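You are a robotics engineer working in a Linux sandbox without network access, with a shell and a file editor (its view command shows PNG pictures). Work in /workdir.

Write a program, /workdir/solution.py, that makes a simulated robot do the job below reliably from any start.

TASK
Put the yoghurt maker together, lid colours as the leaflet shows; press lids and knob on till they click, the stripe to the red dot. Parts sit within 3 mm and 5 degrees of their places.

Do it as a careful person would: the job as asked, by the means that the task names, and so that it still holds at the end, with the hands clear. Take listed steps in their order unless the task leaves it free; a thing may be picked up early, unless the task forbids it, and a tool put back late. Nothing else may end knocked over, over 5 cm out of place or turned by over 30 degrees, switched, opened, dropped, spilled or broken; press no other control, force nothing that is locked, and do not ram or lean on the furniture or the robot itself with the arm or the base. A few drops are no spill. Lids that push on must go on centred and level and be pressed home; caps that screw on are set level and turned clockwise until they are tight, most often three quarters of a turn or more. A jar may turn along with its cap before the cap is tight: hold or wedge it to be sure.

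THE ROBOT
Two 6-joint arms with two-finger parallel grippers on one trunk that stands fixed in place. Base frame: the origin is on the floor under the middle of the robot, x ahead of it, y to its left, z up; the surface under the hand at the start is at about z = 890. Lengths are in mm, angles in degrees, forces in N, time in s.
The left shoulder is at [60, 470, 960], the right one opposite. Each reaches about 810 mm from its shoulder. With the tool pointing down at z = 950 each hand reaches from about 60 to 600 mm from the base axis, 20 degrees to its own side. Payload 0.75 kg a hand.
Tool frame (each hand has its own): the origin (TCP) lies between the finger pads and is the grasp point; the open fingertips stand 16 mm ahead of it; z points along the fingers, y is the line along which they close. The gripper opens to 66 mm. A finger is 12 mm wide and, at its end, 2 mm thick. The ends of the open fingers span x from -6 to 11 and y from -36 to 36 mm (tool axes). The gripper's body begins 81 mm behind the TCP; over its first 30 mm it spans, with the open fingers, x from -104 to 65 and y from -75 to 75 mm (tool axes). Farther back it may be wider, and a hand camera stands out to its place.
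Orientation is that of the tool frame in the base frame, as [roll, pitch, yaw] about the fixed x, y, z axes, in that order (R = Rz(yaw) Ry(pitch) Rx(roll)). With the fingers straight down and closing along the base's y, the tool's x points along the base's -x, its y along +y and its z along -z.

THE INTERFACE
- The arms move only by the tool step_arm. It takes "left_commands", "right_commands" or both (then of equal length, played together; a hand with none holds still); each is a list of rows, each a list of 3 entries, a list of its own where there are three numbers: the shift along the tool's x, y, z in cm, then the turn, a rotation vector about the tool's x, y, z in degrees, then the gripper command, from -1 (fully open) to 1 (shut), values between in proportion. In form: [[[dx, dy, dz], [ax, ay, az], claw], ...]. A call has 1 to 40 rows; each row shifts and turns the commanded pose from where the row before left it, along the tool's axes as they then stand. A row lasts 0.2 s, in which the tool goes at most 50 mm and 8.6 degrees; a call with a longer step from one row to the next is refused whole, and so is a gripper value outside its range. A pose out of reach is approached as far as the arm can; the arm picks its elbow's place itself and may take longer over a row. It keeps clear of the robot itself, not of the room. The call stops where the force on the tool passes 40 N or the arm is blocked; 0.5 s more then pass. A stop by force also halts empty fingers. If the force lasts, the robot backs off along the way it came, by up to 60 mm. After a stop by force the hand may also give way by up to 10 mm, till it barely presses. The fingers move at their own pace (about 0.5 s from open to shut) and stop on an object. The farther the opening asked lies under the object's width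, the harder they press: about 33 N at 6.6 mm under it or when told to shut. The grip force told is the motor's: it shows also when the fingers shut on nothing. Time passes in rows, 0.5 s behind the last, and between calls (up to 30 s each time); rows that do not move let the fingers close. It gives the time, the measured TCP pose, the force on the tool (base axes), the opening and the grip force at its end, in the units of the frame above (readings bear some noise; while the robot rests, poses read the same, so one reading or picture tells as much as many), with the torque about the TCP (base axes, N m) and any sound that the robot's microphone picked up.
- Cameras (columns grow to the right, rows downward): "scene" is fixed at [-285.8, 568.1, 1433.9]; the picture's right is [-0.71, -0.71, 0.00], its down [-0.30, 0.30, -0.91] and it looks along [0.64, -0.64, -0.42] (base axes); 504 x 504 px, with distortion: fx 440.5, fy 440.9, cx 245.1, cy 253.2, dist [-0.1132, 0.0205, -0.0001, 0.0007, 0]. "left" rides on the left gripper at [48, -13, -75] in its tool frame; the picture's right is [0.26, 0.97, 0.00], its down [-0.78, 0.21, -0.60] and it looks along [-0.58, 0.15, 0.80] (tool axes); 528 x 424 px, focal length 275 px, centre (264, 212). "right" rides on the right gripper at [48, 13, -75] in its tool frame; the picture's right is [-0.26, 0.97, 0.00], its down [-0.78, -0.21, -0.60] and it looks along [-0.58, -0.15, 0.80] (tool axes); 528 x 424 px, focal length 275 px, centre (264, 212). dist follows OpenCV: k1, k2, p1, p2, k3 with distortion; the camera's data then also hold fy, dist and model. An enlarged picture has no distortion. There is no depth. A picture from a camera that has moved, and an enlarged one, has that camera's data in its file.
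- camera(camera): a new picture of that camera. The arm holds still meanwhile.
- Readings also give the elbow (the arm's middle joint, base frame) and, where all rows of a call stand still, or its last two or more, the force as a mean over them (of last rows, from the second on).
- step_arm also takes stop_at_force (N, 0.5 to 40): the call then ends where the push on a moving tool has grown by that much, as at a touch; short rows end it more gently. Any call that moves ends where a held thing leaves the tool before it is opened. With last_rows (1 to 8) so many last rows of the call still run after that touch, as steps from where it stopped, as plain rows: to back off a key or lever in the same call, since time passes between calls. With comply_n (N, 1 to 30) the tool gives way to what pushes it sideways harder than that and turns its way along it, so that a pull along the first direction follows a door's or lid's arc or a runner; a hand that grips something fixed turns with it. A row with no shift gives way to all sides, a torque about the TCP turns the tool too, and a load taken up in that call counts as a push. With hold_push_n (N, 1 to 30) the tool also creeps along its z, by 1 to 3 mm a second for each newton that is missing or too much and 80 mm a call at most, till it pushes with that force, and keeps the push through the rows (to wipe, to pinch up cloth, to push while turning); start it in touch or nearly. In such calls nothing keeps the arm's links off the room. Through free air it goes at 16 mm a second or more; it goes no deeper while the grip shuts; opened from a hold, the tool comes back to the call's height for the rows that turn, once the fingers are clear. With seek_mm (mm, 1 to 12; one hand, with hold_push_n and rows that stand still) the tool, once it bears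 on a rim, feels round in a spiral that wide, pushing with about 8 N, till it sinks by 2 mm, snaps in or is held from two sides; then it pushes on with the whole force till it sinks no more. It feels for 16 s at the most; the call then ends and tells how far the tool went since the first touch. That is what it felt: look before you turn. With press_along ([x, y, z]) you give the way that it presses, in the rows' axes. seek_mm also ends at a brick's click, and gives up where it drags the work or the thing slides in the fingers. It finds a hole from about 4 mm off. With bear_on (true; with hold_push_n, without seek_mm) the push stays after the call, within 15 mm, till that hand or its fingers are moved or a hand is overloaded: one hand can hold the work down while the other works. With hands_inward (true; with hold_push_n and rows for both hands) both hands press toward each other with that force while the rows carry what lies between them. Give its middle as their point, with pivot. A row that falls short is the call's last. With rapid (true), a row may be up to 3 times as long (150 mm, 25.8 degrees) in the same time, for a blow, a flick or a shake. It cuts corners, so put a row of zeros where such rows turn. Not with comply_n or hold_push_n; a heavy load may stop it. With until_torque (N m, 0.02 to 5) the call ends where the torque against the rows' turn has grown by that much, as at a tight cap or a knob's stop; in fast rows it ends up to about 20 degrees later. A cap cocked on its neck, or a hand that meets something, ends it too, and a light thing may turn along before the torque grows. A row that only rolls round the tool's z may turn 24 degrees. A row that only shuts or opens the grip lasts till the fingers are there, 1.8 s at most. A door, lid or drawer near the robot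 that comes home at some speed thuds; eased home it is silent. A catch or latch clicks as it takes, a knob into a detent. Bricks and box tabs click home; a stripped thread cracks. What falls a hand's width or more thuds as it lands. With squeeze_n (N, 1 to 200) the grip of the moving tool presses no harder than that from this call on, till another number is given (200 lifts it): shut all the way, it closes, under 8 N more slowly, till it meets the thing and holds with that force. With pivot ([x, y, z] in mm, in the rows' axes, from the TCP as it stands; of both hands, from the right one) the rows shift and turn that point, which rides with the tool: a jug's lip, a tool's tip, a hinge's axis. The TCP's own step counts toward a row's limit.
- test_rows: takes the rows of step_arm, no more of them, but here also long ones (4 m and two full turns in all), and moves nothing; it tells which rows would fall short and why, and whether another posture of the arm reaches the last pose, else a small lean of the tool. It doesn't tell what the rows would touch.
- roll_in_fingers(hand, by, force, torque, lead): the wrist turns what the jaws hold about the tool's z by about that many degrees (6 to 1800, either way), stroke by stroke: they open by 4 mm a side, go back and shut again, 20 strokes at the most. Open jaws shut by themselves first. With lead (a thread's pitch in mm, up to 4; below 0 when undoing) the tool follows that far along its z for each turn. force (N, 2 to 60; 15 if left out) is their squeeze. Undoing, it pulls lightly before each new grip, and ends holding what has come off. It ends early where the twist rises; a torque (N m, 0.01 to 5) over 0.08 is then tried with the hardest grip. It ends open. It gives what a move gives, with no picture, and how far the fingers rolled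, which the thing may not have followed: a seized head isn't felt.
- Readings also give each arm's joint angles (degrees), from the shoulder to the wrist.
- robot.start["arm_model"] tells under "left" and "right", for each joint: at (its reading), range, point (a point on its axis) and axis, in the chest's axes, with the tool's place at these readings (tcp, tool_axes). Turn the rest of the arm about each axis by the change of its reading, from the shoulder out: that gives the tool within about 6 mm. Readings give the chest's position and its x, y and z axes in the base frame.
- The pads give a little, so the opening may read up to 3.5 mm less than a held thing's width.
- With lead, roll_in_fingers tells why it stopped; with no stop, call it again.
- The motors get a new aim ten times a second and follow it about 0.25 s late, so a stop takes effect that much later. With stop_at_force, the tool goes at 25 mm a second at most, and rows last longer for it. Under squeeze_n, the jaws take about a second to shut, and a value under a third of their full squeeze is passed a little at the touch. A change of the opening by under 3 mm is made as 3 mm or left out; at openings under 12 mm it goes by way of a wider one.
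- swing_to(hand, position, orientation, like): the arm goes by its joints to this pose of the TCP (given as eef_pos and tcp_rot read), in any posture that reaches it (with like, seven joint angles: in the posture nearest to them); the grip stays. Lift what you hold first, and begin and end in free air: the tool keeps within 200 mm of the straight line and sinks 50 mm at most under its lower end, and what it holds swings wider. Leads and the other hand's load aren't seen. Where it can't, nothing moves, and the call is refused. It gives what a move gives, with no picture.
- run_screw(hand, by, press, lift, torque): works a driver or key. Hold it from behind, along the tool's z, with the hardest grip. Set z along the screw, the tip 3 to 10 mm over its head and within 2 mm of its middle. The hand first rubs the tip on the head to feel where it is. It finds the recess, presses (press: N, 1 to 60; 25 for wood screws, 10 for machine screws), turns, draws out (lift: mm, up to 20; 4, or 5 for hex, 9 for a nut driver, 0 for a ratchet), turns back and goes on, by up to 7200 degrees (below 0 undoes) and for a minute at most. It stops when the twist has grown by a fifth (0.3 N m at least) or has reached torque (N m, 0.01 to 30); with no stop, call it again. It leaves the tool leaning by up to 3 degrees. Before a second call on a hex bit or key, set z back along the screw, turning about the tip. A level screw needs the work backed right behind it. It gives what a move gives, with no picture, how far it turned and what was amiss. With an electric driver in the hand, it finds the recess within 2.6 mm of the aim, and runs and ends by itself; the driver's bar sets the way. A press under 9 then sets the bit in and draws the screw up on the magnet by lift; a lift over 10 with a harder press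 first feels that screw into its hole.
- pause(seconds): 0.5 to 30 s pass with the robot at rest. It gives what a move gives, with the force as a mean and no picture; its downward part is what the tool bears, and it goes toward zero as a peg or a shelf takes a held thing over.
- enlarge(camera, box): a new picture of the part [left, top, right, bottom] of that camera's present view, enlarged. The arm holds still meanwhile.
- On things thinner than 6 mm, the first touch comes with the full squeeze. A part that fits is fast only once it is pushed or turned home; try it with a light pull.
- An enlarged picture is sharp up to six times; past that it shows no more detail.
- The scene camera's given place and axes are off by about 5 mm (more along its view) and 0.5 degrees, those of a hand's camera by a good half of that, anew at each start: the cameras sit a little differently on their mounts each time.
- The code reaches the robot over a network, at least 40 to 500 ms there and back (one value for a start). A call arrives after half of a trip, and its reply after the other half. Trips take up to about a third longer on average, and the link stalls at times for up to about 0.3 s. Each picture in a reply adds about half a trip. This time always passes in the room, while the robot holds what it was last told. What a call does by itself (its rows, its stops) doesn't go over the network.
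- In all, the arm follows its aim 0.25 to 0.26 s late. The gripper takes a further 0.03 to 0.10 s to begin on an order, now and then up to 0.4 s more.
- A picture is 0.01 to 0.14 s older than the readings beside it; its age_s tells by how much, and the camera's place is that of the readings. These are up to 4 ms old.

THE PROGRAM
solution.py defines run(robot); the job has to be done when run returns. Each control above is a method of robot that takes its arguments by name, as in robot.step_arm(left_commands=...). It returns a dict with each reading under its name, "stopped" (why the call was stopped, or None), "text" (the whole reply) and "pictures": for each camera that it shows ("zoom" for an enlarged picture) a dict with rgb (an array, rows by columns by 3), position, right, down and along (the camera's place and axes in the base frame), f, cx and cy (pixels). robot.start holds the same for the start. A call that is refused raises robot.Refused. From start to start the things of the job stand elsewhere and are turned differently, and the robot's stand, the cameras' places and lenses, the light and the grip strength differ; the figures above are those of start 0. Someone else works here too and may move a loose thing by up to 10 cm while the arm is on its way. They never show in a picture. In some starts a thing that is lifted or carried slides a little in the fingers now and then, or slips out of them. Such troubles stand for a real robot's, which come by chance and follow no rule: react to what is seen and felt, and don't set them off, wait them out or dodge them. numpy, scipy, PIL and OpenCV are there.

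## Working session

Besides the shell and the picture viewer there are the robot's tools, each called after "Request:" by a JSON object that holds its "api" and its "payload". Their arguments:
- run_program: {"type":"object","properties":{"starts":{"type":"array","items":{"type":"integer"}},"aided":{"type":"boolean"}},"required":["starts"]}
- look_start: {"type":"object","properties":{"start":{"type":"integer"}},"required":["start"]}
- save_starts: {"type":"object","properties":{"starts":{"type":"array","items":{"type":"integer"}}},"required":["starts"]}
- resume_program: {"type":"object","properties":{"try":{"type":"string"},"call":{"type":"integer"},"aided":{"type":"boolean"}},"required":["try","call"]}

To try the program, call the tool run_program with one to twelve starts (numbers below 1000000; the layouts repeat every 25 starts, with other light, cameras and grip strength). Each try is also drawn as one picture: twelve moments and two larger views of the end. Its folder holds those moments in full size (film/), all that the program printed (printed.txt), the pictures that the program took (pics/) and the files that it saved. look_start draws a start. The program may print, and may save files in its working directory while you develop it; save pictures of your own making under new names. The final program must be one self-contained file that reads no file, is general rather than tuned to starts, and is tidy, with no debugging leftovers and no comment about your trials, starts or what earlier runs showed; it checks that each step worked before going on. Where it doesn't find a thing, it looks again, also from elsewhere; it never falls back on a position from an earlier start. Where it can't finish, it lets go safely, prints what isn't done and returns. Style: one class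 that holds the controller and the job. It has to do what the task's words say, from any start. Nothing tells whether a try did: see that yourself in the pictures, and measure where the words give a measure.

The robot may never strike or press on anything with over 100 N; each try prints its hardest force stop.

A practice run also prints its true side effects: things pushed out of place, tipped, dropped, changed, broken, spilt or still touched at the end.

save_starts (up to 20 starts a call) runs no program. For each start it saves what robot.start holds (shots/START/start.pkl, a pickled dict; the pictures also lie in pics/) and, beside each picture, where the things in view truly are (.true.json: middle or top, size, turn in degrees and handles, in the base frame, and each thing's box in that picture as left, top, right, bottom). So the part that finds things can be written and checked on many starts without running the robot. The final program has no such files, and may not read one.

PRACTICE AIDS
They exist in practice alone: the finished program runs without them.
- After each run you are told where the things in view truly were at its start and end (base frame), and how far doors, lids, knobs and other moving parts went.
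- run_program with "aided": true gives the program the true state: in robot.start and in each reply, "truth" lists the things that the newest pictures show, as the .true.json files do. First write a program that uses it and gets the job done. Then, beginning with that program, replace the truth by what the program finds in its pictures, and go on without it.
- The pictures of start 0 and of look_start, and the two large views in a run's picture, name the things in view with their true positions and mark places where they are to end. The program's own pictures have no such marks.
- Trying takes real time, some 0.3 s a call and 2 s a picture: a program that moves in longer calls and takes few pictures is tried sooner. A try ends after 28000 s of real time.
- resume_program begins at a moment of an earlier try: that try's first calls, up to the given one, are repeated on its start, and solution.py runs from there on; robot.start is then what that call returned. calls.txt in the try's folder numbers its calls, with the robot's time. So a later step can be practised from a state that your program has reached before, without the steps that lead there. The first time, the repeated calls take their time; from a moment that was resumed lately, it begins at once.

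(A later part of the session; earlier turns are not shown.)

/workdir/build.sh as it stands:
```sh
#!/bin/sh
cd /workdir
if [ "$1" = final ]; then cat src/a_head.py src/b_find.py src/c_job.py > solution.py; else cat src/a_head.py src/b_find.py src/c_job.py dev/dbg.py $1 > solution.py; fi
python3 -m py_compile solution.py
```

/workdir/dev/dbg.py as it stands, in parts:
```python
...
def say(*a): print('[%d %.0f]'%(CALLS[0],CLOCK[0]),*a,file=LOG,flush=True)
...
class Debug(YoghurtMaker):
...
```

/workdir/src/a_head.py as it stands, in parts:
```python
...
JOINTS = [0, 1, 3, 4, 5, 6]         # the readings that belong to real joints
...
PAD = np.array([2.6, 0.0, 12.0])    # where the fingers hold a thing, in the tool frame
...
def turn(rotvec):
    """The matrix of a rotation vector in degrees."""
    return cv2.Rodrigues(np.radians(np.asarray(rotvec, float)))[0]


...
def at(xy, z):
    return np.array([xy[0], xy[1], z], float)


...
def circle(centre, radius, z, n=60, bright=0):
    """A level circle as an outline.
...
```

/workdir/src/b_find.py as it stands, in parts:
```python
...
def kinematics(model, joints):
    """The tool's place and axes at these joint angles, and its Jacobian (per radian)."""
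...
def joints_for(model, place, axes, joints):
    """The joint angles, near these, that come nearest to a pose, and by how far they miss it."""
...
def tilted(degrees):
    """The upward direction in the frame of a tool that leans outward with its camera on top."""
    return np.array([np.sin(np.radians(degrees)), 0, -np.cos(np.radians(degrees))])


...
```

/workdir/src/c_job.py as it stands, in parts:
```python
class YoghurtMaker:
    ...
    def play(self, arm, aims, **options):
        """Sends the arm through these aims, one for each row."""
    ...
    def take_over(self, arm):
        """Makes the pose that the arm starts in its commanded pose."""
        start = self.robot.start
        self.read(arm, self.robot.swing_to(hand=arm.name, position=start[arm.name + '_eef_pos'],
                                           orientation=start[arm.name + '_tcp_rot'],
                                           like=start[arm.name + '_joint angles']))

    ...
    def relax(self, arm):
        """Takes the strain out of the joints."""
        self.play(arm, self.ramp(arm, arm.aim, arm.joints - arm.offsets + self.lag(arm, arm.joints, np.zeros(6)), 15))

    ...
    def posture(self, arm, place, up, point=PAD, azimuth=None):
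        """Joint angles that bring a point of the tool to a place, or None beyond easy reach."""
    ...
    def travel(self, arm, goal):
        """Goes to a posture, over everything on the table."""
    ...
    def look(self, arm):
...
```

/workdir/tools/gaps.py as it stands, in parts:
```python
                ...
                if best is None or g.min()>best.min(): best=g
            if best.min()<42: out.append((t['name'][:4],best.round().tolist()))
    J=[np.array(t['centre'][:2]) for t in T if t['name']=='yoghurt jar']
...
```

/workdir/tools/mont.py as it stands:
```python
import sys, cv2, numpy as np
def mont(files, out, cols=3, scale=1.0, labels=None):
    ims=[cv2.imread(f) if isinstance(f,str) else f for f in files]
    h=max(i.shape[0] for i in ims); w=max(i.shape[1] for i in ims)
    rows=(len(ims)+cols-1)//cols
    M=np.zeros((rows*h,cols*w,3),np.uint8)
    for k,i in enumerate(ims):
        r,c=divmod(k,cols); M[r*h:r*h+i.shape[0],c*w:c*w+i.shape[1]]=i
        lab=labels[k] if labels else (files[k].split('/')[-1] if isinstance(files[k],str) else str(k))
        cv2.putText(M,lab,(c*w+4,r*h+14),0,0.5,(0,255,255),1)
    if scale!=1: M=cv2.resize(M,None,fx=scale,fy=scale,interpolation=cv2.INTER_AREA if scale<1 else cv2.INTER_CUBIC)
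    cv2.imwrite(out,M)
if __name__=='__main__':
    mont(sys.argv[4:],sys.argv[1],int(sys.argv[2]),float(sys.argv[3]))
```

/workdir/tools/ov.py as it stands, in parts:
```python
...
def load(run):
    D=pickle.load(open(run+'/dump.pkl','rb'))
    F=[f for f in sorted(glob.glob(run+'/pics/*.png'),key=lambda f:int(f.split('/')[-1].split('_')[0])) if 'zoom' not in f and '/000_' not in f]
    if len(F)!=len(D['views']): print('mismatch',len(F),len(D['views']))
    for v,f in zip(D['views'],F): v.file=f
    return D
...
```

```bash
cd /workdir && cat > tools/hy.py <<'EOF'
import pickle,sys,numpy as np,cv2
O=pickle.load(open(sys.argv[1]+'/hy.pkl','rb'))
W=260; im=np.full((3*W,6*W,3),255,np.uint8)
for p,r in enumerate(O):
    for j in range(6):
        a=r[:,1+j]; q=r[:,7+j]; q=q-(q.max()+q.min())/2+(a.max()+a.min())/2*0
        P=lambda x,y:(int(j*W+W/2+x*50),int(p*W+W/2-y*50))
        for g in range(-2,3):
            cv2.line(im,P(g,-2.5),P(g,2.5),(220,220,220)); cv2.line(im,P(-2.5,g),P(2.5,g),(220,220,220))
        for i in range(len(a)):
            if i: cv2.line(im,P(a[i-1],q[i-1]),P(a[i],q[i]),(200,100,0))
            cv2.circle(im,P(a[i],q[i]),2,(0,0,255) if i and a[i]==a[i-1] else (0,0,0),-1)
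cv2.imwrite('view/a.png',im)
np.set_printoptions(linewidth=250,suppress=True,precision=2)
r=O[0]; print(np.c_[r[:,1],r[:,1:7]-r[:,7:]][:48])
EOF
python3 tools/hy.py runs/022_start1; sed -i "s/    trays=.*/    trays=[]/; s/if best.min()<42/if best is not None and best.min()<42/" tools/gaps.py; python3 tools/gaps.py
```

```text
[[ 0.15  0.16 -0.48 -0.51 -0.05  0.26  0.23]
 [ 0.3   0.18 -0.39 -0.45 -0.08  0.29  0.23]
 [ 0.45  0.15 -0.24 -0.43  0.08  0.22  0.21]
 [ 0.6   0.05 -0.37 -0.14  0.18  0.22  0.1 ]
 [ 0.75  0.17 -0.51 -0.14  0.13 -0.09  0.33]
 [ 0.9   0.28 -0.37  0.03  0.06  0.02  0.41]
 [ 1.05  0.14 -0.45  0.27  0.15  0.03  0.37]
 [ 1.2   0.15 -0.4   0.14  0.07  0.03  0.37]
 [ 1.35  0.18 -0.54  0.18 -0.04 -0.1   0.4 ]
 [ 1.5   0.15 -0.31 -0.12  0.14  0.2   0.49]
 [ 1.65  0.08 -0.18 -0.22  0.24  0.27 -0.07]
 [ 1.8   0.14 -0.26 -0.23  0.14  0.28 -0.  ]
 [ 1.95  0.18 -0.28 -0.15 -0.01  0.22  0.03]
 [ 1.95  0.13 -0.26 -0.43  0.02  0.26 -0.  ]
 [ 1.95  0.15 -0.4  -0.44 -0.09  0.22  0.02]
 [ 1.8  -0.04 -0.54 -0.59  0.12  0.06 -0.13]
 [ 1.65 -0.1  -0.73 -0.66 -0.03 -0.12 -0.29]
 [ 1.5  -0.04 -0.95 -0.39 -0.2  -0.05 -0.27]
 [ 1.35 -0.04 -1.04 -0.69 -0.03 -0.03 -0.24]
 [ 1.2  -0.01 -1.17 -0.77 -0.15 -0.13 -0.31]
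 [ 1.05 -0.17 -1.34 -0.84  0.14 -0.19  0.06]
 [ 0.9  -0.16 -1.51 -0.63  0.06 -0.26 -0.05]
 [ 0.75 -0.09 -1.68 -0.53 -0.09 -0.28  0.01]
 [ 0.75 -0.05 -1.64 -0.39 -0.04 -0.18  0.04]
 [ 0.75 -0.01 -1.62 -0.21 -0.08 -0.17  0.07]
 [ 0.6  -0.13 -1.71 -0.42  0.1  -0.08 -0.03]
 [ 0.45 -0.15 -1.81 -0.66 -0.04  0.31 -0.06]
 [ 0.3  -0.05 -2.11 -0.19 -0.18 -0.31 -0.06]
 [ 0.15 -0.03 -2.16 -0.45 -0.3  -0.3  -0.04]
 [ 0.   -0.09 -2.38 -0.39 -0.12 -0.36 -0.18]
 [-0.15 -0.05 -2.44 -0.41 -0.11 -0.1  -0.24]
 [-0.3  -0.08 -2.56 -0.22 -0.05 -0.23 -0.26]
 [-0.45 -0.01 -2.71 -0.11 -0.14 -0.21 -0.29]
 [-0.6  -0.04 -2.9  -0.1  -0.06 -0.44 -0.29]
 [-0.75  0.02 -2.9  -0.23 -0.17 -0.48 -0.23]
 [-0.9  -0.1  -2.71 -0.46 -0.1  -0.35  0.06]
 [-1.05 -0.11 -2.6  -0.48 -0.03 -0.33  0.07]
 [-1.2  -0.09 -2.75 -0.45 -0.17 -0.52 -0.  ]
 [-1.35 -0.12 -2.64 -0.46 -0.09 -0.37 -0.  ]
 [-1.5  -0.18 -2.41 -0.72 -0.1  -0.17 -0.15]
 [-1.65 -0.13 -2.2  -0.86 -0.07  0.21 -0.16]
 [-1.8  -0.09 -2.36 -0.82 -0.07  0.02 -0.1 ]
 [-1.95 -0.01 -2.56 -0.72 -0.21 -0.19 -0.12]
 [-2.1  -0.07 -2.39 -0.84 -0.3  -0.14 -0.25]
 [-2.25 -0.18 -2.51 -0.88  0.07 -0.26 -0.3 ]
 [-2.4  -0.2  -2.67 -0.53  0.04 -0.41 -0.38]
 [-2.4  -0.16 -2.49 -0.38  0.09 -0.32 -0.41]
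 [-2.4  -0.12 -2.3  -0.4   0.04 -0.28 -0.37]]
[]
0 16 [] jj 80 ll 78 blac gree []
1 16 [] jj 77 ll 73 purp red  []
2 16 [] jj 68 ll 80 blue gree []
3 16 [] jj 66 ll 77 purp red  []
4 16 [] jj 80 ll 65 blac oran []
5 16 [] jj 75 ll 85 blac oran []
6 16 [] jj 66 ll 77 blac gree []
7 16 [] jj 67 ll 62 time blac []
8 16 [] jj 80 ll 76 purp yell []
9 16 [] jj 69 ll 73 blac oran []
10 16 [] jj 71 ll 75 purp yell []
11 16 [] jj 80 ll 80 blue gree []
12 16 [] jj 78 ll 80 purp red  []
13 16 [] jj 80 ll 83 purp red  []
14 16 [] jj 70 ll 80 blue gree []
15 16 [] jj 80 ll 80 blue gree []
16 16 [] jj 64 ll 78 purp red  []
17 16 [] jj 75 ll 66 blac oran []
18 16 [] jj 76 ll 68 blac oran []
19 16 [] jj 79 ll 77 blac oran []
20 16 [] jj 80 ll 64 blue gree []
21 16 [] jj 67 ll 80 blue gree []
22 16 [] jj 68 ll 70 blac gree []
23 16 [] jj 80 ll 80 blue gree []
24 16 [] jj 66 ll 76 purp red  []
```

View /workdir/view/a.png

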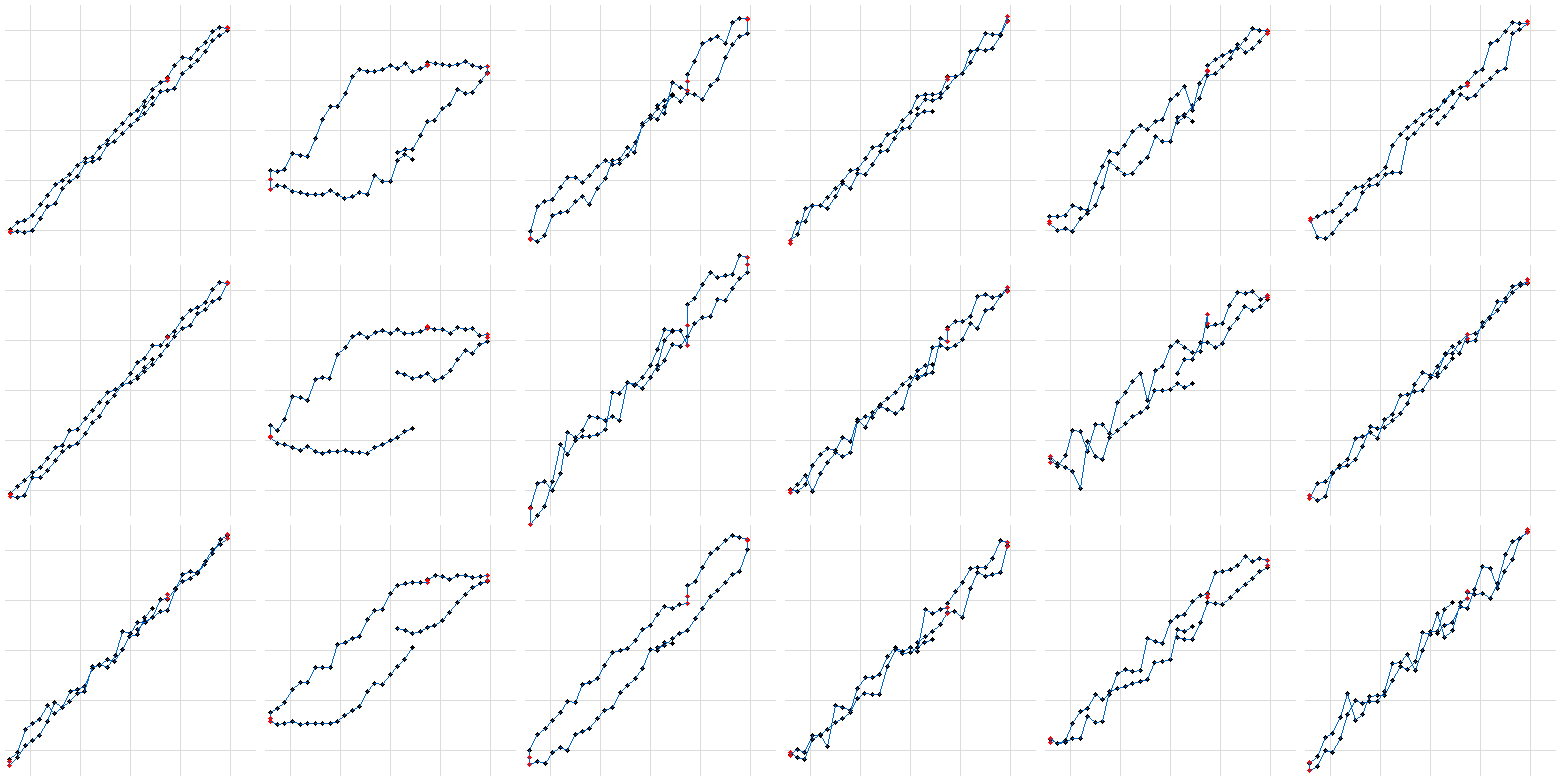

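```bash
cd /workdir && cat > dev/x_hy.py <<'EOF'
def _asm(self):
    right=arm=self.right
    self.take_over(right)
    self.travel(arm,self.posture(arm,at((500,0),1040),tilted(36))); self.relax(arm)
    a0=arm.aim.copy()
    def show(t):
        r=self.robot.last; say(t,r['right_eef_pos'],r['right_tcp_rot'],np.array(r['right_joint angles'])[JOINTS],'lead',arm.aim-arm.joints)
    for i in range(8): self.play(arm,[arm.aim]*2); show('still')
    for i in range(3): self.look(arm); show('look')
    for j in (0,2,4):
        for i in range(12):
            a0=a0+0.1*np.eye(6)[j]; self.play(arm,[a0]*2); show('j%d'%j)
        self.look(arm); show('look')
        for i in range(3): self.play(arm,[arm.aim]*2); show('still')
Debug.assemble=_asm
EOF
./build.sh dev/x_hy.py
```

```text
(no output)
```

Request:
{"api": "run_program", "payload": {"starts": [1]}}

```text
start 1: the program ran to its end; ended at 60 s after 62 calls; force stops 0; side effects: none; picture: runs/023_start1/film.png
truly, at the start (base frame, mm): yoghurt maker base middle [468.0, -20.0, 913.0], turned -88.0 degrees; yoghurt jar middle [625.0, -215.0, 928.0], turned -90.0 degrees; yoghurt jar middle [625.0, -300.0, 928.0], turned -90.0 degrees; yoghurt jar middle [625.0, -385.0, 928.0], turned -90.0 degrees; yoghurt jar middle [545.0, -215.0, 928.0], turned -90.0 degrees; yoghurt jar middle [545.0, -300.0, 928.0], turned -90.0 degrees; yoghurt jar middle [550.0, -403.0, 928.0], turned -80.0 degrees; yoghurt jar middle [465.0, -215.0, 928.0], turned -90.0 degrees; yoghurt maker cover middle [551.0, 273.0, 948.0], turned -89.0 degrees; red jar lid middle [379.0, 360.0, 900.0], turned -89.0 degrees; orange jar lid middle [385.0, -215.0, 900.0], turned -90.0 degrees; yellow jar lid middle [382.0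, 180.0, 900.0], turned -89.0 degrees; green jar lid middle [385.0, -385.0, 900.0], turned -90.0 degrees; blue jar lid middle [465.0, -385.0, 900.0], turned -90.0 degrees; purple jar lid middle [359.0, 290.0, 900.0], turned 91.0 degrees; black jar lid middle [385.0, -300.0, 900.0], turned -90.0 degrees
truly, at the end (base frame, mm): yoghurt maker base middle [468.0, -20.0, 913.0], turned -88.0 degrees; yoghurt jar middle [625.0, -215.0, 928.0], turned -90.0 degrees; yoghurt jar middle [625.0, -300.0, 928.0], turned -90.0 degrees; yoghurt jar middle [625.0, -385.0, 928.0], turned -90.0 degrees; yoghurt jar middle [545.0, -215.0, 928.0], turned -90.0 degrees; yoghurt jar middle [545.0, -300.0, 928.0], turned -90.0 degrees; yoghurt jar middle [550.0, -403.0, 928.0], turned -80.0 degrees; yoghurt jar middle [465.0, -215.0, 928.0], turned -90.0 degrees; yoghurt maker cover middle [551.0, 273.0, 948.0], turned -89.0 degrees; red jar lid middle [379.0, 360.0, 900.0], turned -89.0 degrees; orange jar lid middle [385.0, -215.0, 900.0], turned -90.0 degrees; yellow jar lid middle [382.0, 180.0, 900.0], turned -89.0 degrees; green jar lid middle [385.0, -385.0, 900.0], turned -90.0 degrees; blue jar lid middle [465.0, -385.0, 900.0], turned -90.0 degrees; purple jar lid middle [359.0, 290.0, 900.0], turned 91.0 degrees; black jar lid middle [385.0, -300.0, 900.0], turned -90.0 degrees
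```

```bash
cd /workdir && cut -c1-170 runs/023_start1/log.txt
```

```text
[4 9] still [497.2, -5.4, 1037.8] [-179.3, -35.5, 58.2] [ 44.   36.8  46.4  10.1  62.6 163.6] lead [-0.02 -1.14 -0.01  0.13 -0.11 -0.06]
[5 10] still [497.1, -5.5, 1037.5] [-179.3, -35.5, 58.2] [ 44.   36.8  46.5  10.1  62.6 163.6] lead [-0.02 -1.08 -0.17  0.12 -0.01 -0.04]
[6 11] still [497.0, -5.8, 1037.2] [-179.3, -35.5, 58.2] [ 44.   36.8  46.5  10.1  62.6 163.6] lead [-0.   -0.98 -0.4   0.1   0.12 -0.  ]
[7 12] still [496.9, -5.8, 1036.9] [-179.2, -35.4, 58.2] [ 44.   36.8  46.5  10.1  62.6 163.6] lead [ 0.02 -1.07 -0.26  0.01 -0.05  0.05]
[8 13] still [496.9, -5.9, 1036.7] [-179.2, -35.4, 58.2] [ 44.   36.8  46.6  10.1  62.6 163.6] lead [ 0.03 -1.04 -0.35  0.    0.01  0.07]
[9 14] still [496.8, -5.7, 1036.4] [-179.2, -35.4, 58.2] [ 44.   36.8  46.6  10.1  62.6 163.6] lead [ 0.   -1.05 -0.39  0.01  0.06  0.05]
[10 15] still [496.8, -5.8, 1036.2] [-179.2, -35.3, 58.2] [ 44.   36.8  46.6  10.1  62.6 163.6] lead [ 0.   -1.11 -0.28  0.05 -0.09  0.03]
[11 16] still [496.7, -5.8, 1036.0] [-179.2, -35.3, 58.2] [ 44.   36.8  46.6  10.1  62.6 163.6] lead [-0.01 -1.08 -0.37  0.05 -0.03  0.03]
[12 16] look [496.7, -5.8, 1036.0] [-179.2, -35.3, 58.2] [ 44.   36.8  46.6  10.1  62.6 163.6] lead [ 0.01 -1.09 -0.42 -0.    0.19  0.07]
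[13 16] look [496.7, -5.8, 1036.0] [-179.2, -35.3, 58.2] [ 44.   36.8  46.6  10.1  62.6 163.6] lead [ 0.01 -1.09 -0.44 -0.01  0.21  0.07]
[14 16] look [496.7, -5.8, 1036.0] [-179.2, -35.3, 58.2] [ 44.   36.8  46.6  10.1  62.6 163.6] lead [ 0.01 -1.09 -0.44 -0.01  0.21  0.07]
[15 17] j0 [496.8, -5.9, 1036.0] [-179.3, -35.3, 58.2] [ 44.   36.8  46.6  10.   62.6 163.6] lead [ 0.07 -1.06 -0.42  0.17  0.03 -0.04]
[16 18] j0 [496.2, -5.2, 1036.0] [-179.3, -35.3, 58.2] [ 44.1  36.8  46.6   9.9  62.6 163.7] lead [ 0.07 -1.07 -0.38  0.23  0.03 -0.15]
[17 19] j0 [495.5, -4.8, 1036.0] [-179.3, -35.2, 58.3] [ 44.2  36.8  46.6   9.9  62.6 163.8] lead [ 0.1  -1.11 -0.27  0.25 -0.14 -0.15]
[18 20] j0 [494.6, -3.8, 1036.1] [-179.0, -35.3, 58.3] [ 44.2  36.8  46.6  10.2  62.7 163.6] lead [ 0.17 -1.12 -0.28 -0.09 -0.11 -0.01]
[19 21] j0 [494.2, -3.4, 1036.1] [-179.0, -35.3, 58.4] [ 44.2  36.8  46.6  10.2  62.7 163.6] lead [ 0.23 -1.14 -0.25 -0.12 -0.13  0.05]
[20 22] j0 [493.7, -3.1, 1036.2] [-179.0, -35.3, 58.4] [ 44.3  36.8  46.6  10.2  62.7 163.6] lead [ 0.27 -1.09 -0.31 -0.09 -0.1  -0.01]
[21 23] j0 [492.3, -1.7, 1036.2] [-179.1, -35.3, 58.6] [ 44.5  36.8  46.6  10.2  62.7 163.6] lead [ 0.16 -1.09 -0.31  0.03 -0.08 -0.08]
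[22 24] j0 [491.2, -0.8, 1036.0] [-179.1, -35.2, 58.7] [ 44.6  36.8  46.6  10.1  62.7 163.7] lead [ 0.12 -1.15 -0.21  0.09 -0.21 -0.15]
[23 25] j0 [490.8, 0.5, 1036.4] [-179.2, -35.5, 59.0] [ 44.7  36.8  46.7  10.2  62.4 163.4] lead [ 0.14 -1.1  -0.33 -0.04  0.14  0.11]
[24 26] j0 [489.7, 0.9, 1035.0] [-179.2, -35.4, 59.1] [ 44.8  36.8  46.9  10.3  62.3 163.4] lead [ 0.14 -1.01 -0.73 -0.04  0.35  0.15]
[25 27] j0 [489.6, 0.9, 1034.8] [-179.1, -35.4, 59.1] [ 44.8  36.8  46.9  10.3  62.3 163.4] lead [ 0.27 -1.01 -0.77 -0.17  0.35  0.24]
[26 28] j0 [488.3, 2.8, 1034.6] [-179.2, -35.4, 59.3] [ 45.   36.7  47.1  10.2  62.2 163.4] lead [ 0.12 -1.14 -0.58 -0.03  0.33  0.13]
[27 28] look [488.3, 2.8, 1034.6] [-179.2, -35.4, 59.3] [ 45.   36.7  47.1  10.2  62.2 163.4] lead [ 0.14 -1.05 -0.8  -0.14  0.6   0.24]
[28 29] still [488.2, 2.9, 1034.3] [-179.2, -35.4, 59.3] [ 45.   36.7  47.1  10.2  62.1 163.4] lead [ 0.11 -1.13 -0.65 -0.02  0.39  0.13]
[29 30] still [488.1, 2.9, 1034.1] [-179.2, -35.4, 59.3] [ 45.   36.7  47.1  10.2  62.1 163.4] lead [ 0.1  -1.1  -0.74 -0.02  0.45  0.13]
[30 31] still [487.6, 2.7, 1033.8] [-179.2, -35.3, 59.3] [ 45.   36.7  47.2  10.2  62.1 163.4] lead [ 0.07 -1.03 -0.89  0.02  0.44  0.1 ]
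[31 32] j2 [487.5, 2.7, 1033.7] [-179.2, -35.3, 59.3] [ 45.1  36.7  47.2  10.2  62.1 163.4] lead [ 0.06 -1.   -0.86  0.02  0.48  0.1 ]
[32 33] j2 [487.2, 2.8, 1033.5] [-179.1, -35.3, 59.3] [ 45.1  36.8  47.2  10.3  62.2 163.4] lead [ 0.07 -0.98 -0.84 -0.1   0.5   0.16]
[33 34] j2 [486.9, 1.7, 1032.6] [-179.2, -34.8, 59.4] [ 45.1  36.8  47.1  10.   62.7 163.4] lead [ 0.08 -1.09 -0.51  0.12 -0.07  0.13]
[34 35] j2 [486.8, 1.7, 1032.7] [-179.2, -34.8, 59.4] [ 45.1  36.8  47.1  10.   62.7 163.4] lead [ 0.07 -1.08 -0.42  0.12 -0.08  0.12]
[35 36] j2 [486.8, 1.8, 1032.6] [-179.2, -34.8, 59.4] [ 45.1  36.7  47.2  10.   62.6 163.4] lead [ 0.06 -1.09 -0.31  0.13 -0.07  0.11]
[36 37] j2 [486.7, 1.8, 1032.4] [-179.2, -34.8, 59.4] [ 45.1  36.7  47.2  10.   62.6 163.4] lead [ 0.05 -1.07 -0.3   0.12 -0.01  0.12]
[37 38] j2 [486.8, 1.7, 1031.5] [-179.2, -34.8, 59.4] [ 45.1  36.7  47.4  10.   62.3 163.4] lead [ 0.07 -1.04 -0.42  0.1   0.18  0.17]
[38 38] j2 [486.6, 1.8, 1029.2] [-179.1, -34.7, 59.2] [ 45.1  36.7  47.8  10.1  62.1 163.4] lead [ 0.03 -1.03 -0.74  0.13  0.5   0.02]
[39 40] j2 [486.5, 1.7, 1029.1] [-179.0, -34.7, 59.2] [ 45.1  36.7  47.8  10.1  62.1 163.4] lead [ 0.07 -1.01 -0.69 -0.01  0.5   0.12]
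[40 40] j2 [486.1, 0.9, 1028.6] [-179.2, -34.2, 59.4] [ 45.1  36.8  47.8   9.9  62.6 163.5] lead [ 0.03 -1.17 -0.21  0.29 -0.17  0.08]
[41 41] j2 [485.8, 0.9, 1028.7] [-179.1, -34.2, 59.3] [ 45.1  36.8  47.7  10.   62.7 163.5] lead [ 0.02 -1.12 -0.19  0.25 -0.16  0.01]
[42 42] j2 [485.8, 1.0, 1028.9] [-179.1, -34.2, 59.3] [ 45.1  36.8  47.7  10.   62.7 163.5] lead [ 0.02 -1.15  0.    0.26 -0.21 -0.01]
[43 42] look [485.8, 1.0, 1028.9] [-179.1, -34.2, 59.3] [ 45.1  36.8  47.7  10.   62.7 163.5] lead [ 0.03 -1.06 -0.28  0.11  0.1   0.12]
[44 43] still [485.9, 1.0, 1029.0] [-179.1, -34.2, 59.3] [ 45.1  36.8  47.6  10.   62.7 163.5] lead [ 0.02 -1.17  0.07  0.26 -0.25 -0.01]
[45 44] still [485.9, 1.1, 1029.1] [-179.1, -34.2, 59.3] [ 45.1  36.8  47.6  10.   62.7 163.5] lead [ 0.02 -1.2   0.13  0.26 -0.29 -0.02]
[46 45] still [485.8, 1.2, 1029.1] [-179.0, -34.3, 59.3] [ 45.1  36.8  47.6  10.   62.7 163.5] lead [ 0.04 -1.13 -0.02  0.1  -0.14  0.09]
[47 46] j4 [485.4, 0.8, 1027.3] [-179.0, -34.1, 59.3] [ 45.1  36.8  47.9  10.   62.6 163.5] lead [ 0.03 -1.09 -0.37  0.15  0.07  0.1 ]
[48 47] j4 [485.3, 0.8, 1027.0] [-179.0, -34.1, 59.2] [ 45.1  36.8  47.9  10.   62.6 163.5] lead [ 0.   -1.04 -0.51  0.21  0.28 -0.02]
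[49 48] j4 [485.1, 0.9, 1026.9] [-178.8, -34.1, 59.2] [ 45.1  36.8  48.   10.1  62.6 163.5] lead [ 0.05 -1.07 -0.48 -0.03  0.32  0.13]
[50 49] j4 [484.6, -0.4, 1025.9] [-179.0, -33.6, 59.3] [ 45.1  36.8  47.9   9.9  63.  163.5] lead [ 0.02 -1.07 -0.48  0.3  -0.01  0.03]
[51 50] j4 [484.5, -0.3, 1025.9] [-178.9, -33.6, 59.3] [ 45.1  36.8  47.9   9.9  63.  163.5] lead [ 0.04 -1.1  -0.44  0.18  0.03  0.1 ]
[52 51] j4 [484.3, -0.2, 1025.9] [-178.9, -33.6, 59.2] [ 45.1  36.8  47.9  10.   63.  163.5] lead [-0.   -1.06 -0.5   0.26  0.19 -0.06]
[53 52] j4 [484.3, -0.2, 1025.7] [-178.8, -33.6, 59.2] [ 45.1  36.8  48.   10.   63.  163.5] lead [ 0.04 -1.08 -0.51  0.13  0.28  0.04]
[54 53] j4 [483.7, -0.6, 1024.0] [-178.8, -33.4, 59.2] [ 45.1  36.7  48.3  10.   63.  163.5] lead [ 0.   -1.   -0.9   0.19  0.5   0.03]
[55 54] j4 [483.0, -1.3, 1023.7] [-178.6, -33.1, 59.2] [ 45.1  36.8  48.2  10.1  63.3 163.5] lead [ 0.05 -1.02 -0.82  0.04  0.18  0.12]
[56 55] j4 [482.9, -1.4, 1023.4] [-178.6, -33.1, 59.1] [ 45.1  36.7  48.3  10.1  63.2 163.5] lead [ 0.03 -0.95 -1.    0.1   0.41  0.01]
[57 56] j4 [482.8, -1.4, 1023.2] [-178.6, -33.1, 59.1] [ 45.1  36.7  48.4  10.1  63.2 163.5] lead [ 0.03 -0.93 -1.08  0.1   0.57  0.01]
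[58 57] j4 [482.3, -1.5, 1022.7] [-178.4, -32.8, 59.1] [ 45.1  36.8  48.3  10.2  63.5 163.5] lead [ 0.05 -1.11 -0.74 -0.01  0.17  0.05]
[59 57] look [482.3, -1.5, 1022.7] [-178.4, -32.8, 59.1] [ 45.1  36.8  48.3  10.2  63.5 163.5] lead [ 0.07 -1.09 -0.84 -0.08  0.36  0.12]
[60 58] still [482.3, -1.5, 1022.8] [-178.4, -32.8, 59.1] [ 45.1  36.8  48.3  10.2  63.6 163.5] lead [ 0.05 -1.12 -0.72 -0.01  0.15  0.05]
[61 59] still [482.3, -1.5, 1023.0] [-178.4, -32.8, 59.1] [ 45.1  36.8  48.3  10.2  63.6 163.5] lead [ 0.05 -1.12 -0.67 -0.01  0.11  0.04]
[62 60] still [482.3, -1.5, 1023.1] [-178.4, -32.8, 59.1] [ 45.1  36.8  48.3  10.2  63.6 163.5] lead [ 0.05 -1.12 -0.64 -0.01  0.09  0.03]
[62 60] end cpu 0.23870077699999998 None
```

```bash
cd /workdir && cat > dev/x_hy.py <<'EOF'
def _asm(self):
    right=arm=self.right
    self.take_over(right)
    rec=[]
    rng=np.random.default_rng(0)
    for place,tilt,az in ((at((470,-40),1050),36,None),(at((320,-50),1020),0,185)):
        self.travel(arm,self.posture(arm,place,tilted(tilt),PAD,az)); self.relax(arm)
        p0,R0,_=kinematics(arm.model,arm.aim)
        def go(tag,p,R):
            a=joints_for(arm.model,p,R,arm.aim)[0]; self.play(arm,[a]*2); r=self.robot.last
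            rec.append(dict(tag=tag,aim=a,cmd=arm.command,q=np.array(r['right_joint angles'])[JOINTS],qi=arm.joints.copy(),W=np.r_[r['right_ft_force'],r['right_moment']],pos=r['right_eef_pos'],rot=r['right_tcp_rot']))
        R=R0
        for ax in range(3):
            for i in range(20): R=turn(0.1*np.eye(3)[ax])@R; go('r%d'%ax,p0,R)
            for i in range(8): R=turn(-0.1*np.eye(3)[ax])@R; go('b%d'%ax,p0,R)
        for i in range(25): go('rand',p0+rng.normal(0,1,3),turn(rng.normal(0,1,3))@R)
    pickle.dump((rec,arm.model),open('hy.pkl','wb'))
Debug.assemble=_asm
EOF
./build.sh dev/x_hy.py
```

```text
(no output)
```

Request:
{"api": "run_program", "payload": {"starts": [1], "aided": true}}

```text
start 1: the program ran to its end; ended at 227 s after 224 calls; force stops 0; side effects: none; picture: runs/024_start1/film.png
truly, at the start (base frame, mm): yoghurt maker base middle [468.0, -20.0, 913.0], turned -88.0 degrees; yoghurt jar middle [625.0, -215.0, 928.0], turned -90.0 degrees; yoghurt jar middle [625.0, -300.0, 928.0], turned -90.0 degrees; yoghurt jar middle [625.0, -385.0, 928.0], turned -90.0 degrees; yoghurt jar middle [545.0, -215.0, 928.0], turned -90.0 degrees; yoghurt jar middle [545.0, -300.0, 928.0], turned -90.0 degrees; yoghurt jar middle [550.0, -403.0, 928.0], turned -80.0 degrees; yoghurt jar middle [465.0, -215.0, 928.0], turned -90.0 degrees; yoghurt maker cover middle [551.0, 273.0, 948.0], turned -89.0 degrees; red jar lid middle [379.0, 360.0, 900.0], turned -89.0 degrees; orange jar lid middle [385.0, -215.0, 900.0], turned -90.0 degrees; yellow jar lid middle [382.0, 180.0, 900.0], turned -89.0 degrees; green jar lid middle [385.0, -385.0, 900.0], turned -90.0 degrees; blue jar lid middle [465.0, -385.0, 900.0],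 turned -90.0 degrees; purple jar lid middle [359.0, 290.0, 900.0], turned 91.0 degrees; black jar lid middle [385.0, -300.0, 900.0], turned -90.0 degrees
truly, at the end (base frame, mm): yoghurt maker base middle [468.0, -20.0, 913.0], turned -88.0 degrees; yoghurt jar middle [625.0, -215.0, 928.0], turned -90.0 degrees; yoghurt jar middle [625.0, -300.0, 928.0], turned -90.0 degrees; yoghurt jar middle [625.0, -385.0, 928.0], turned -90.0 degrees; yoghurt jar middle [545.0, -215.0, 928.0], turned -90.0 degrees; yoghurt jar middle [545.0, -300.0, 928.0], turned -90.0 degrees; yoghurt jar middle [550.0, -403.0, 928.0], turned -80.0 degrees; yoghurt jar middle [465.0, -215.0, 928.0], turned -90.0 degrees; yoghurt maker cover middle [551.0, 273.0, 948.0], turned -89.0 degrees; red jar lid middle [379.0, 360.0, 900.0], turned -89.0 degrees; orange jar lid middle [385.0, -215.0, 900.0], turned -90.0 degrees; yellow jar lid middle [382.0, 180.0, 900.0], turned -89.0 degrees; green jar lid middle [385.0, -385.0, 900.0], turned -90.0 degrees; blue jar lid middle [465.0, -385.0, 900.0], turned -90.0 degrees; purple jar lid middle [359.0, 290.0, 900.0], turned 91.0 degrees; black jar lid middle [385.0, -300.0, 900.0], turned -90.0 degrees
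```

```bash
cd /workdir && cat > tools/hy2.py <<'EOF'
import sys; sys.path.insert(0,'/workdir/tools')
from ov import *
np.set_printoptions(linewidth=250,suppress=True,precision=2)
rec,model=pickle.load(open(sys.argv[1]+'/hy.pkl','rb'))
for r in rec[:62]:
    J=kinematics(model,r['q'])[2].copy(); J[:3]/=1000
    tau=J.T@r['W']; r['tau']=tau
    print(r['tag'],'aim-q',r['aim']-r['q'],'tau',tau,'rot',r['rot'],Rotation.from_matrix(r['cmd'][1]).as_euler('xyz',degrees=True))
EOF
python3 tools/hy2.py runs/024_start1
```

```text
r0 aim-q [-0.05 -0.99  0.06  0.06 -0.29 -0.08] tau [ 0.33 -1.34 -1.55  0.26 -0.77  0.06] rot [-179.3, -35.3, 57.9] [-179.63  -36.39   58.08]
r0 aim-q [-0.08 -1.03  0.06  0.17 -0.41 -0.14] tau [-0.24 -2.21 -3.98  0.27 -2.22  0.03] rot [-179.2, -35.1, 57.9] [-179.57  -36.48   58.04]
r0 aim-q [-0.1  -1.08  0.17  0.27 -0.53 -0.19] tau [-0.2  -1.75 -2.43  0.15 -1.21  0.04] rot [-179.2, -35.1, 57.9] [-179.51  -36.56   58.  ]
r0 aim-q [-0.03 -1.12  0.17 -0.02 -0.55 -0.05] tau [ 0.01 -2.68 -4.24  0.25 -2.14  0.01] rot [-178.9, -35.2, 57.8] [-179.44  -36.65   57.95]
r0 aim-q [-0.05 -1.16  0.17  0.08 -0.67 -0.11] tau [ 0.11 -2.7  -4.06  0.21 -1.99 -0.03] rot [-178.9, -35.2, 57.7] [-179.36  -36.73   57.91]
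r0 aim-q [-0.08 -1.21  0.07  0.09 -0.29  0.03] tau [ 0.17 -2.43 -4.18  0.29 -2.17 -0.03] rot [-179.0, -35.5, 57.8] [-179.3   -36.82   57.87]
r0 aim-q [-0.1  -1.15  0.18  0.2  -0.41 -0.03] tau [-0.2  -1.88 -3.55  0.14 -1.91  0.01] rot [-179.0, -35.4, 57.8] [-179.24  -36.9    57.83]
r0 aim-q [-0.13 -1.2   0.28  0.31 -0.53 -0.09] tau [-0.24 -0.83 -1.37  0.07 -0.65  0.01] rot [-179.0, -35.4, 57.8] [-179.17  -36.99   57.79]
r0 aim-q [-0.15 -1.24  0.28  0.41 -0.65 -0.15] tau [ 0.22 -0.54 -1.14  0.13 -0.55 -0.01] rot [-179.0, -35.4, 57.8] [-179.1   -37.07   57.76]
r0 aim-q [-0.18 -1.38  0.38  0.52 -0.77 -0.21] tau [ 0.03 -0.62 -0.96  0.07 -0.37 -0.02] rot [-179.0, -35.4, 57.8] [-179.04  -37.16   57.72]
r0 aim-q [-0.1  -1.33 -0.31  0.03  0.12  0.03] tau [-0.23 -1.78 -4.73  0.18 -2.83 -0.04] rot [-178.5, -35.7, 57.5] [-178.97  -37.23   57.68]
r0 aim-q [-0.12 -1.37 -0.31  0.14 -0.   -0.03] tau [-0.19 -1.76 -4.62  0.22 -2.77 -0.02] rot [-178.5, -35.7, 57.5] [-178.91  -37.32   57.64]
r0 aim-q [-0.15 -1.41 -0.21  0.15 -0.12  0.1 ] tau [ 0.21 -1.62 -4.12  0.26 -2.44 -0.02] rot [-178.5, -35.7, 57.6] [-178.83  -37.4    57.6 ]
r0 aim-q [-0.17 -1.45 -0.21  0.26 -0.24  0.04] tau [ 0.3  -1.19 -3.56  0.25 -2.18 -0.04] rot [-178.5, -35.6, 57.6] [-178.77  -37.49   57.56]
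r0 aim-q [-0.1  -1.5  -0.11  0.37 -0.36 -0.02] tau [ 0.16 -0.37 -2.08  0.17 -1.3   0.02] rot [-178.5, -35.6, 57.5] [-178.7   -37.57   57.52]
r0 aim-q [-0.12 -1.54 -0.01  0.48 -0.38 -0.09] tau [ 0.08 -0.59 -2.26  0.17 -1.41  0.05] rot [-178.5, -35.6, 57.5] [-178.63  -37.66   57.46]
r0 aim-q [-0.05 -1.58 -0.01 -0.11 -0.4   0.15] tau [-0.15 -1.82 -4.41  0.24 -2.55  0.  ] rot [-178.0, -35.9, 57.3] [-178.56  -37.74   57.42]
r0 aim-q [-0.07 -1.62  0.09  0.   -0.51  0.09] tau [ 0.12 -1.58 -3.9   0.26 -2.24 -0.07] rot [-178.0, -35.9, 57.3] [-178.49  -37.83   57.38]
r0 aim-q [-0.1  -1.66  0.19  0.11 -0.63  0.02] tau [ 0.3  -1.39 -3.6   0.3  -2.09 -0.04] rot [-177.9, -35.9, 57.3] [-178.43  -37.92   57.34]
r0 aim-q [-0.12 -1.6   0.19  0.23 -0.65 -0.04] tau [ 0.1  -1.95 -3.72  0.29 -1.99 -0.01] rot [-177.9, -35.9, 57.3] [-178.36  -38.     57.3 ]
b0 aim-q [-0.1  -1.56  0.09  0.11 -0.53  0.02] tau [-0.3  -0.4  -2.63  0.04 -1.74 -0.03] rot [-177.9, -35.9, 57.3] [-178.43  -37.92   57.34]
b0 aim-q [-0.07 -1.52 -0.01  0.   -0.41  0.09] tau [ 0.34 -0.72 -2.59  0.25 -1.58 -0.02] rot [-177.9, -35.9, 57.3] [-178.49  -37.83   57.38]
b0 aim-q [ 0.05 -1.48 -0.11 -0.11 -0.3   0.15] tau [ 0.83 -0.44 -1.98  0.33 -1.17 -0.02] rot [-177.9, -35.9, 57.2] [-178.56  -37.74   57.42]
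b0 aim-q [ 0.08 -1.44 -0.31 -0.22 -0.18  0.21] tau [ 0.08 -0.88 -2.45  0.17 -1.43  0.01] rot [-177.9, -35.9, 57.2] [-178.63  -37.66   57.46]
b0 aim-q [ 0.1  -1.4  -0.41 -0.33 -0.06  0.28] tau [ 0.05 -0.42 -2.06  0.14 -1.31  0.  ] rot [-177.9, -35.9, 57.2] [-178.7   -37.57   57.52]
b0 aim-q [ 0.13 -1.35 -0.51 -0.04 -0.14  0.34] tau [ 0.35  2.84  4.15 -0.17  2.02  0.02] rot [-178.3, -35.6, 57.5] [-178.77  -37.49   57.56]
b0 aim-q [ 0.15 -1.31 -0.51 -0.15 -0.02  0.4 ] tau [ 0.44  2.1   3.19 -0.07  1.53  0.02] rot [-178.3, -35.6, 57.5] [-178.83  -37.4    57.6 ]
b0 aim-q [ 0.18 -1.27 -0.61 -0.26  0.1   0.47] tau [-0.16  0.71 -0.17 -0.02 -0.49 -0.01] rot [-178.3, -35.6, 57.5] [-178.91  -37.32   57.64]
r1 aim-q [ 0.15 -1.22 -0.7  -0.19  0.12  0.47] tau [ 0.4   1.99  3.75 -0.16  2.01 -0.01] rot [-178.4, -35.6, 57.5] [-178.8   -37.27   57.58]
r1 aim-q [ 0.13 -1.18 -0.7  -0.13  0.24  0.47] tau [-0.1   1.91  3.5  -0.27  1.84 -0.  ] rot [-178.4, -35.7, 57.6] [-178.69  -37.21   57.5 ]
r1 aim-q [ 0.01 -1.13 -0.79 -0.06  0.36  0.48] tau [ 0.51  1.87  3.09 -0.07  1.55 -0.01] rot [-178.4, -35.7, 57.6] [-178.58  -37.16   57.44]
r1 aim-q [-0.02 -1.08 -0.78  0.    0.48  0.48] tau [-0.32  1.77  2.81 -0.28  1.35 -0.01] rot [-178.4, -35.7, 57.6] [-178.48  -37.11   57.38]
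r1 aim-q [-0.04 -1.04 -0.88  0.17  0.41 -0.11] tau [ 0.14  2.17  4.11 -0.23  2.22 -0.  ] rot [-178.0, -35.5, 57.0] [-178.38  -37.06   57.32]
r1 aim-q [-0.06 -0.99 -0.87  0.23  0.53 -0.11] tau [-0.1   2.02  3.65 -0.31  1.92 -0.04] rot [-178.0, -35.6, 57.0] [-178.26  -37.     57.25]
r1 aim-q [-0.09 -0.94 -0.96  0.1   0.15 -0.1 ] tau [ 0.97  3.2   5.36 -0.24  2.86 -0.05] rot [-177.7, -35.2, 56.8] [-178.16  -36.94   57.19]
r1 aim-q [-0.11 -0.9  -0.95  0.16  0.27 -0.09] tau [ 1.22  2.65  4.74 -0.12  2.59 -0.04] rot [-177.7, -35.3, 56.8] [-178.06  -36.89   57.12]
r1 aim-q [-0.03 -0.85 -1.05  0.23  0.39 -0.09] tau [ 1.06  2.35  4.25 -0.12  2.34 -0.04] rot [-177.7, -35.3, 56.8] [-177.95  -36.84   57.06]
r1 aim-q [-0.05 -0.8  -1.04  0.29  0.51 -0.08] tau [ 1.17  1.8   3.59 -0.05  2.03 -0.05] rot [-177.7, -35.4, 56.8] [-177.85  -36.78   57.  ]
r1 aim-q [-0.08 -0.76 -0.93  0.06  0.24 -0.08] tau [ 0.93  2.17  4.43 -0.17  2.53 -0.05] rot [-177.3, -35.2, 56.7] [-177.74  -36.73   56.93]
r1 aim-q [-0.1  -0.71 -1.03  0.12  0.26 -0.07] tau [ 1.26  2.64  4.88 -0.1   2.73 -0.04] rot [-177.3, -35.2, 56.7] [-177.64  -36.68   56.87]
r1 aim-q [-0.12 -0.66 -1.02  0.18  0.38 -0.06] tau [ 0.85  2.32  3.94 -0.13  2.1   0.  ] rot [-177.3, -35.2, 56.7] [-177.53  -36.62   56.81]
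r1 aim-q [-0.05 -0.61 -0.92  0.05  0.2  -0.05] tau [ 1.32  3.23  6.07 -0.24  3.45 -0.05] rot [-177.0, -35.2, 56.5] [-177.44  -36.56   56.75]
r1 aim-q [-0.07 -0.67 -1.01  0.11  0.32 -0.05] tau [ 0.7   3.15  5.52 -0.32  3.06 -0.03] rot [-177.0, -35.2, 56.5] [-177.32  -36.51   56.68]
r1 aim-q [-0.09 -0.62 -1.    0.18  0.45 -0.04] tau [ 0.79  1.22  2.6  -0.09  1.63 -0.02] rot [-177.0, -35.2, 56.5] [-177.22  -36.46   56.62]
r1 aim-q [-0.12 -0.57 -1.1   0.24  0.57 -0.03] tau [ 0.91  0.92  2.36 -0.02  1.55 -0.04] rot [-177.0, -35.2, 56.5] [-177.11  -36.4    56.56]
r1 aim-q [-0.14 -0.52 -1.19  0.3   0.69 -0.02] tau [ 0.52  0.79  2.15 -0.1   1.41 -0.03] rot [-177.0, -35.3, 56.5] [-177.02  -36.34   56.51]
r1 aim-q [-0.06 -0.47 -0.59  0.17 -0.09 -0.01] tau [ 0.77  1.72  4.68 -0.11  2.98  0.05] rot [-176.7, -35.1, 56.4] [-176.91  -36.29   56.45]
r1 aim-q [-0.08 -0.43 -0.68  0.23  0.03 -0.01] tau [0.85 0.47 2.14 0.12 1.51 0.01] rot [-176.7, -35.1, 56.4] [-176.8   -36.24   56.38]
b1 aim-q [-0.06 -0.47 -0.59  0.17 -0.09 -0.01] tau [ 0.37  0.67  2.72 -0.02  2.01  0.07] rot [-176.7, -35.1, 56.4] [-176.91  -36.29   56.45]
b1 aim-q [-0.04 -0.52 -0.39  0.1  -0.21 -0.02] tau [ 0.83  1.7   4.69 -0.09  3.01  0.01] rot [-176.8, -35.1, 56.4] [-177.02  -36.34   56.51]
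b1 aim-q [-0.02 -0.57 -0.3   0.04 -0.43 -0.03] tau [-0.47  1.49  4.19 -0.39  2.65  0.06] rot [-176.8, -35.1, 56.4] [-177.11  -36.4    56.56]
b1 aim-q [ 0.01 -0.72 -0.2  -0.02 -0.55 -0.04] tau [ 0.4   1.06  3.41 -0.13  2.23  0.01] rot [-176.8, -35.1, 56.4] [-177.22  -36.46   56.62]
b1 aim-q [ 0.03 -0.77 -0.11  0.21 -0.38 -0.05] tau [-0.81 -1.48 -1.24 -0.07 -0.21  0.01] rot [-177.2, -35.3, 56.6] [-177.32  -36.51   56.68]
b1 aim-q [ 0.05 -0.81 -0.02  0.15 -0.5  -0.05] tau [-0.73 -1.38 -1.24 -0.03 -0.24  0.04] rot [-177.2, -35.3, 56.6] [-177.44  -36.56   56.75]
b1 aim-q [ 0.08 -0.86  0.08  0.08 -0.52 -0.06] tau [-0.33 -1.71 -1.44  0.14 -0.3   0.04] rot [-177.2, -35.3, 56.6] [-177.53  -36.62   56.81]
b1 aim-q [ 0.1  -0.91  0.17  0.02 -0.64 -0.07] tau [-0.24 -1.37 -1.1   0.09 -0.14  0.02] rot [-177.2, -35.3, 56.6] [-177.64  -36.68   56.87]
r2 aim-q [ 0.07 -0.89  0.15  0.1  -0.61 -0.21] tau [-0.45 -0.71 -0.43 -0.01  0.11  0.03] rot [-177.2, -35.3, 56.6] [-177.64  -36.68   56.97]
r2 aim-q [ 0.05 -0.88  0.02  0.18 -0.57 -0.35] tau [-0.82 -0.95 -0.65 -0.1  -0.01  0.02] rot [-177.2, -35.3, 56.6] [-177.64  -36.67   57.07]
r2 aim-q [ 0.03 -0.86  0.    0.26 -0.53 -0.5 ] tau [-0.25 -0.73 -0.63  0.06 -0.07  0.05] rot [-177.2, -35.3, 56.6] [-177.64  -36.68   57.17]
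r2 aim-q [ 0.   -0.85 -0.02  0.35 -0.49 -0.64] tau [ 0.1  -0.75 -0.43  0.1   0.13 -0.  ] rot [-177.2, -35.3, 56.6] [-177.64  -36.68   57.27]
r2 aim-q [-0.02 -0.83 -0.05 -0.17 -0.46 -0.08] tau [ 0.41 -1.9  -1.9   0.23 -0.59 -0.03] rot [-177.0, -35.4, 57.1] [-177.64  -36.67   57.37]
r2 aim-q [-0.05 -0.82 -0.07 -0.09 -0.42 -0.22] tau [-0.11 -1.37 -1.35  0.05 -0.36  0.  ] rot [-177.0, -35.4, 57.1] [-177.64  -36.68   57.47]
```

```bash
cd /workdir && cat > dev/x_hy.py <<'EOF'
def _asm(self):
    right=arm=self.right
    self.take_over(right)
    self.travel(arm,self.posture(arm,at((500,0),1040),tilted(36))); self.relax(arm)
    a0=arm.aim.copy(); E=np.eye(6)
    def show(t):
        r=self.robot.last; q=np.array(r['right_joint angles'])[JOINTS]; say(t,r['right_eef_pos'],q,'lead',arm.aim-q,r['right_ft_force'],r['right_moment'])
    for j in (4,0,3):
        for i in range(13):
            a0=a0+0.1*E[j]; self.play(arm,[a0+1.5*E[5],a0,a0]); show('roll j%d'%j)
    for i in range(13):
        a0=a0+0.1*E[4]; self.play(arm,[a0,a0,a0]); show('plain j4')
    for i in range(6): self.play(arm,[a0,a0,a0]); show('still')
Debug.assemble=_asm
EOF
./build.sh dev/x_hy.py
```

```text
(no output)
```

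Request:
{"api": "run_program", "payload": {"starts": [1], "aided": true}}

```text
start 1: the program ran to its end; ended at 76 s after 61 calls; force stops 0; side effects: none; picture: runs/025_start1/film.png
truly, at the start (base frame, mm): yoghurt maker base middle [468.0, -20.0, 913.0], turned -88.0 degrees; yoghurt jar middle [625.0, -215.0, 928.0], turned -90.0 degrees; yoghurt jar middle [625.0, -300.0, 928.0], turned -90.0 degrees; yoghurt jar middle [625.0, -385.0, 928.0], turned -90.0 degrees; yoghurt jar middle [545.0, -215.0, 928.0], turned -90.0 degrees; yoghurt jar middle [545.0, -300.0, 928.0], turned -90.0 degrees; yoghurt jar middle [550.0, -403.0, 928.0], turned -80.0 degrees; yoghurt jar middle [465.0, -215.0, 928.0], turned -90.0 degrees; yoghurt maker cover middle [551.0, 273.0, 948.0], turned -89.0 degrees; red jar lid middle [379.0, 360.0, 900.0], turned -89.0 degrees; orange jar lid middle [385.0, -215.0, 900.0], turned -90.0 degrees; yellow jar lid middle [382.0, 180.0, 900.0], turned -89.0 degrees; green jar lid middle [385.0, -385.0, 900.0], turned -90.0 degrees; blue jar lid middle [465.0, -385.0, 900.0], turned -90.0 degrees; purple jar lid middle [359.0, 290.0, 900.0], turned 91.0 degrees; black jar lid middle [385.0, -300.0, 900.0], turned -90.0 degrees
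truly, at the end (base frame, mm): yoghurt maker base middle [468.0, -20.0, 913.0], turned -88.0 degrees; yoghurt jar middle [625.0, -215.0, 928.0], turned -90.0 degrees; yoghurt jar middle [625.0, -300.0, 928.0], turned -90.0 degrees; yoghurt jar middle [625.0, -385.0, 928.0], turned -90.0 degrees; yoghurt jar middle [545.0, -215.0, 928.0], turned -90.0 degrees; yoghurt jar middle [545.0, -300.0, 928.0], turned -90.0 degrees; yoghurt jar middle [550.0, -403.0, 928.0], turned -80.0 degrees; yoghurt jar middle [465.0, -215.0, 928.0], turned -90.0 degrees; yoghurt maker cover middle [551.0, 273.0, 948.0], turned -89.0 degrees; red jar lid middle [379.0, 360.0, 900.0], turned -89.0 degrees; orange jar lid middle [385.0, -215.0, 900.0], turned -90.0 degrees; yellow jar lid middle [382.0, 180.0, 900.0], turned -89.0 degrees; green jar lid middle [385.0, -385.0, 900.0], turned -90.0 degrees; blue jar lid middle [465.0, -385.0, 900.0], turned -90.0 degrees; purple jar lid middle [359.0, 290.0, 900.0], turned 91.0 degrees; black jar lid middle [385.0, -300.0, 900.0], turned -90.0 degrees
```

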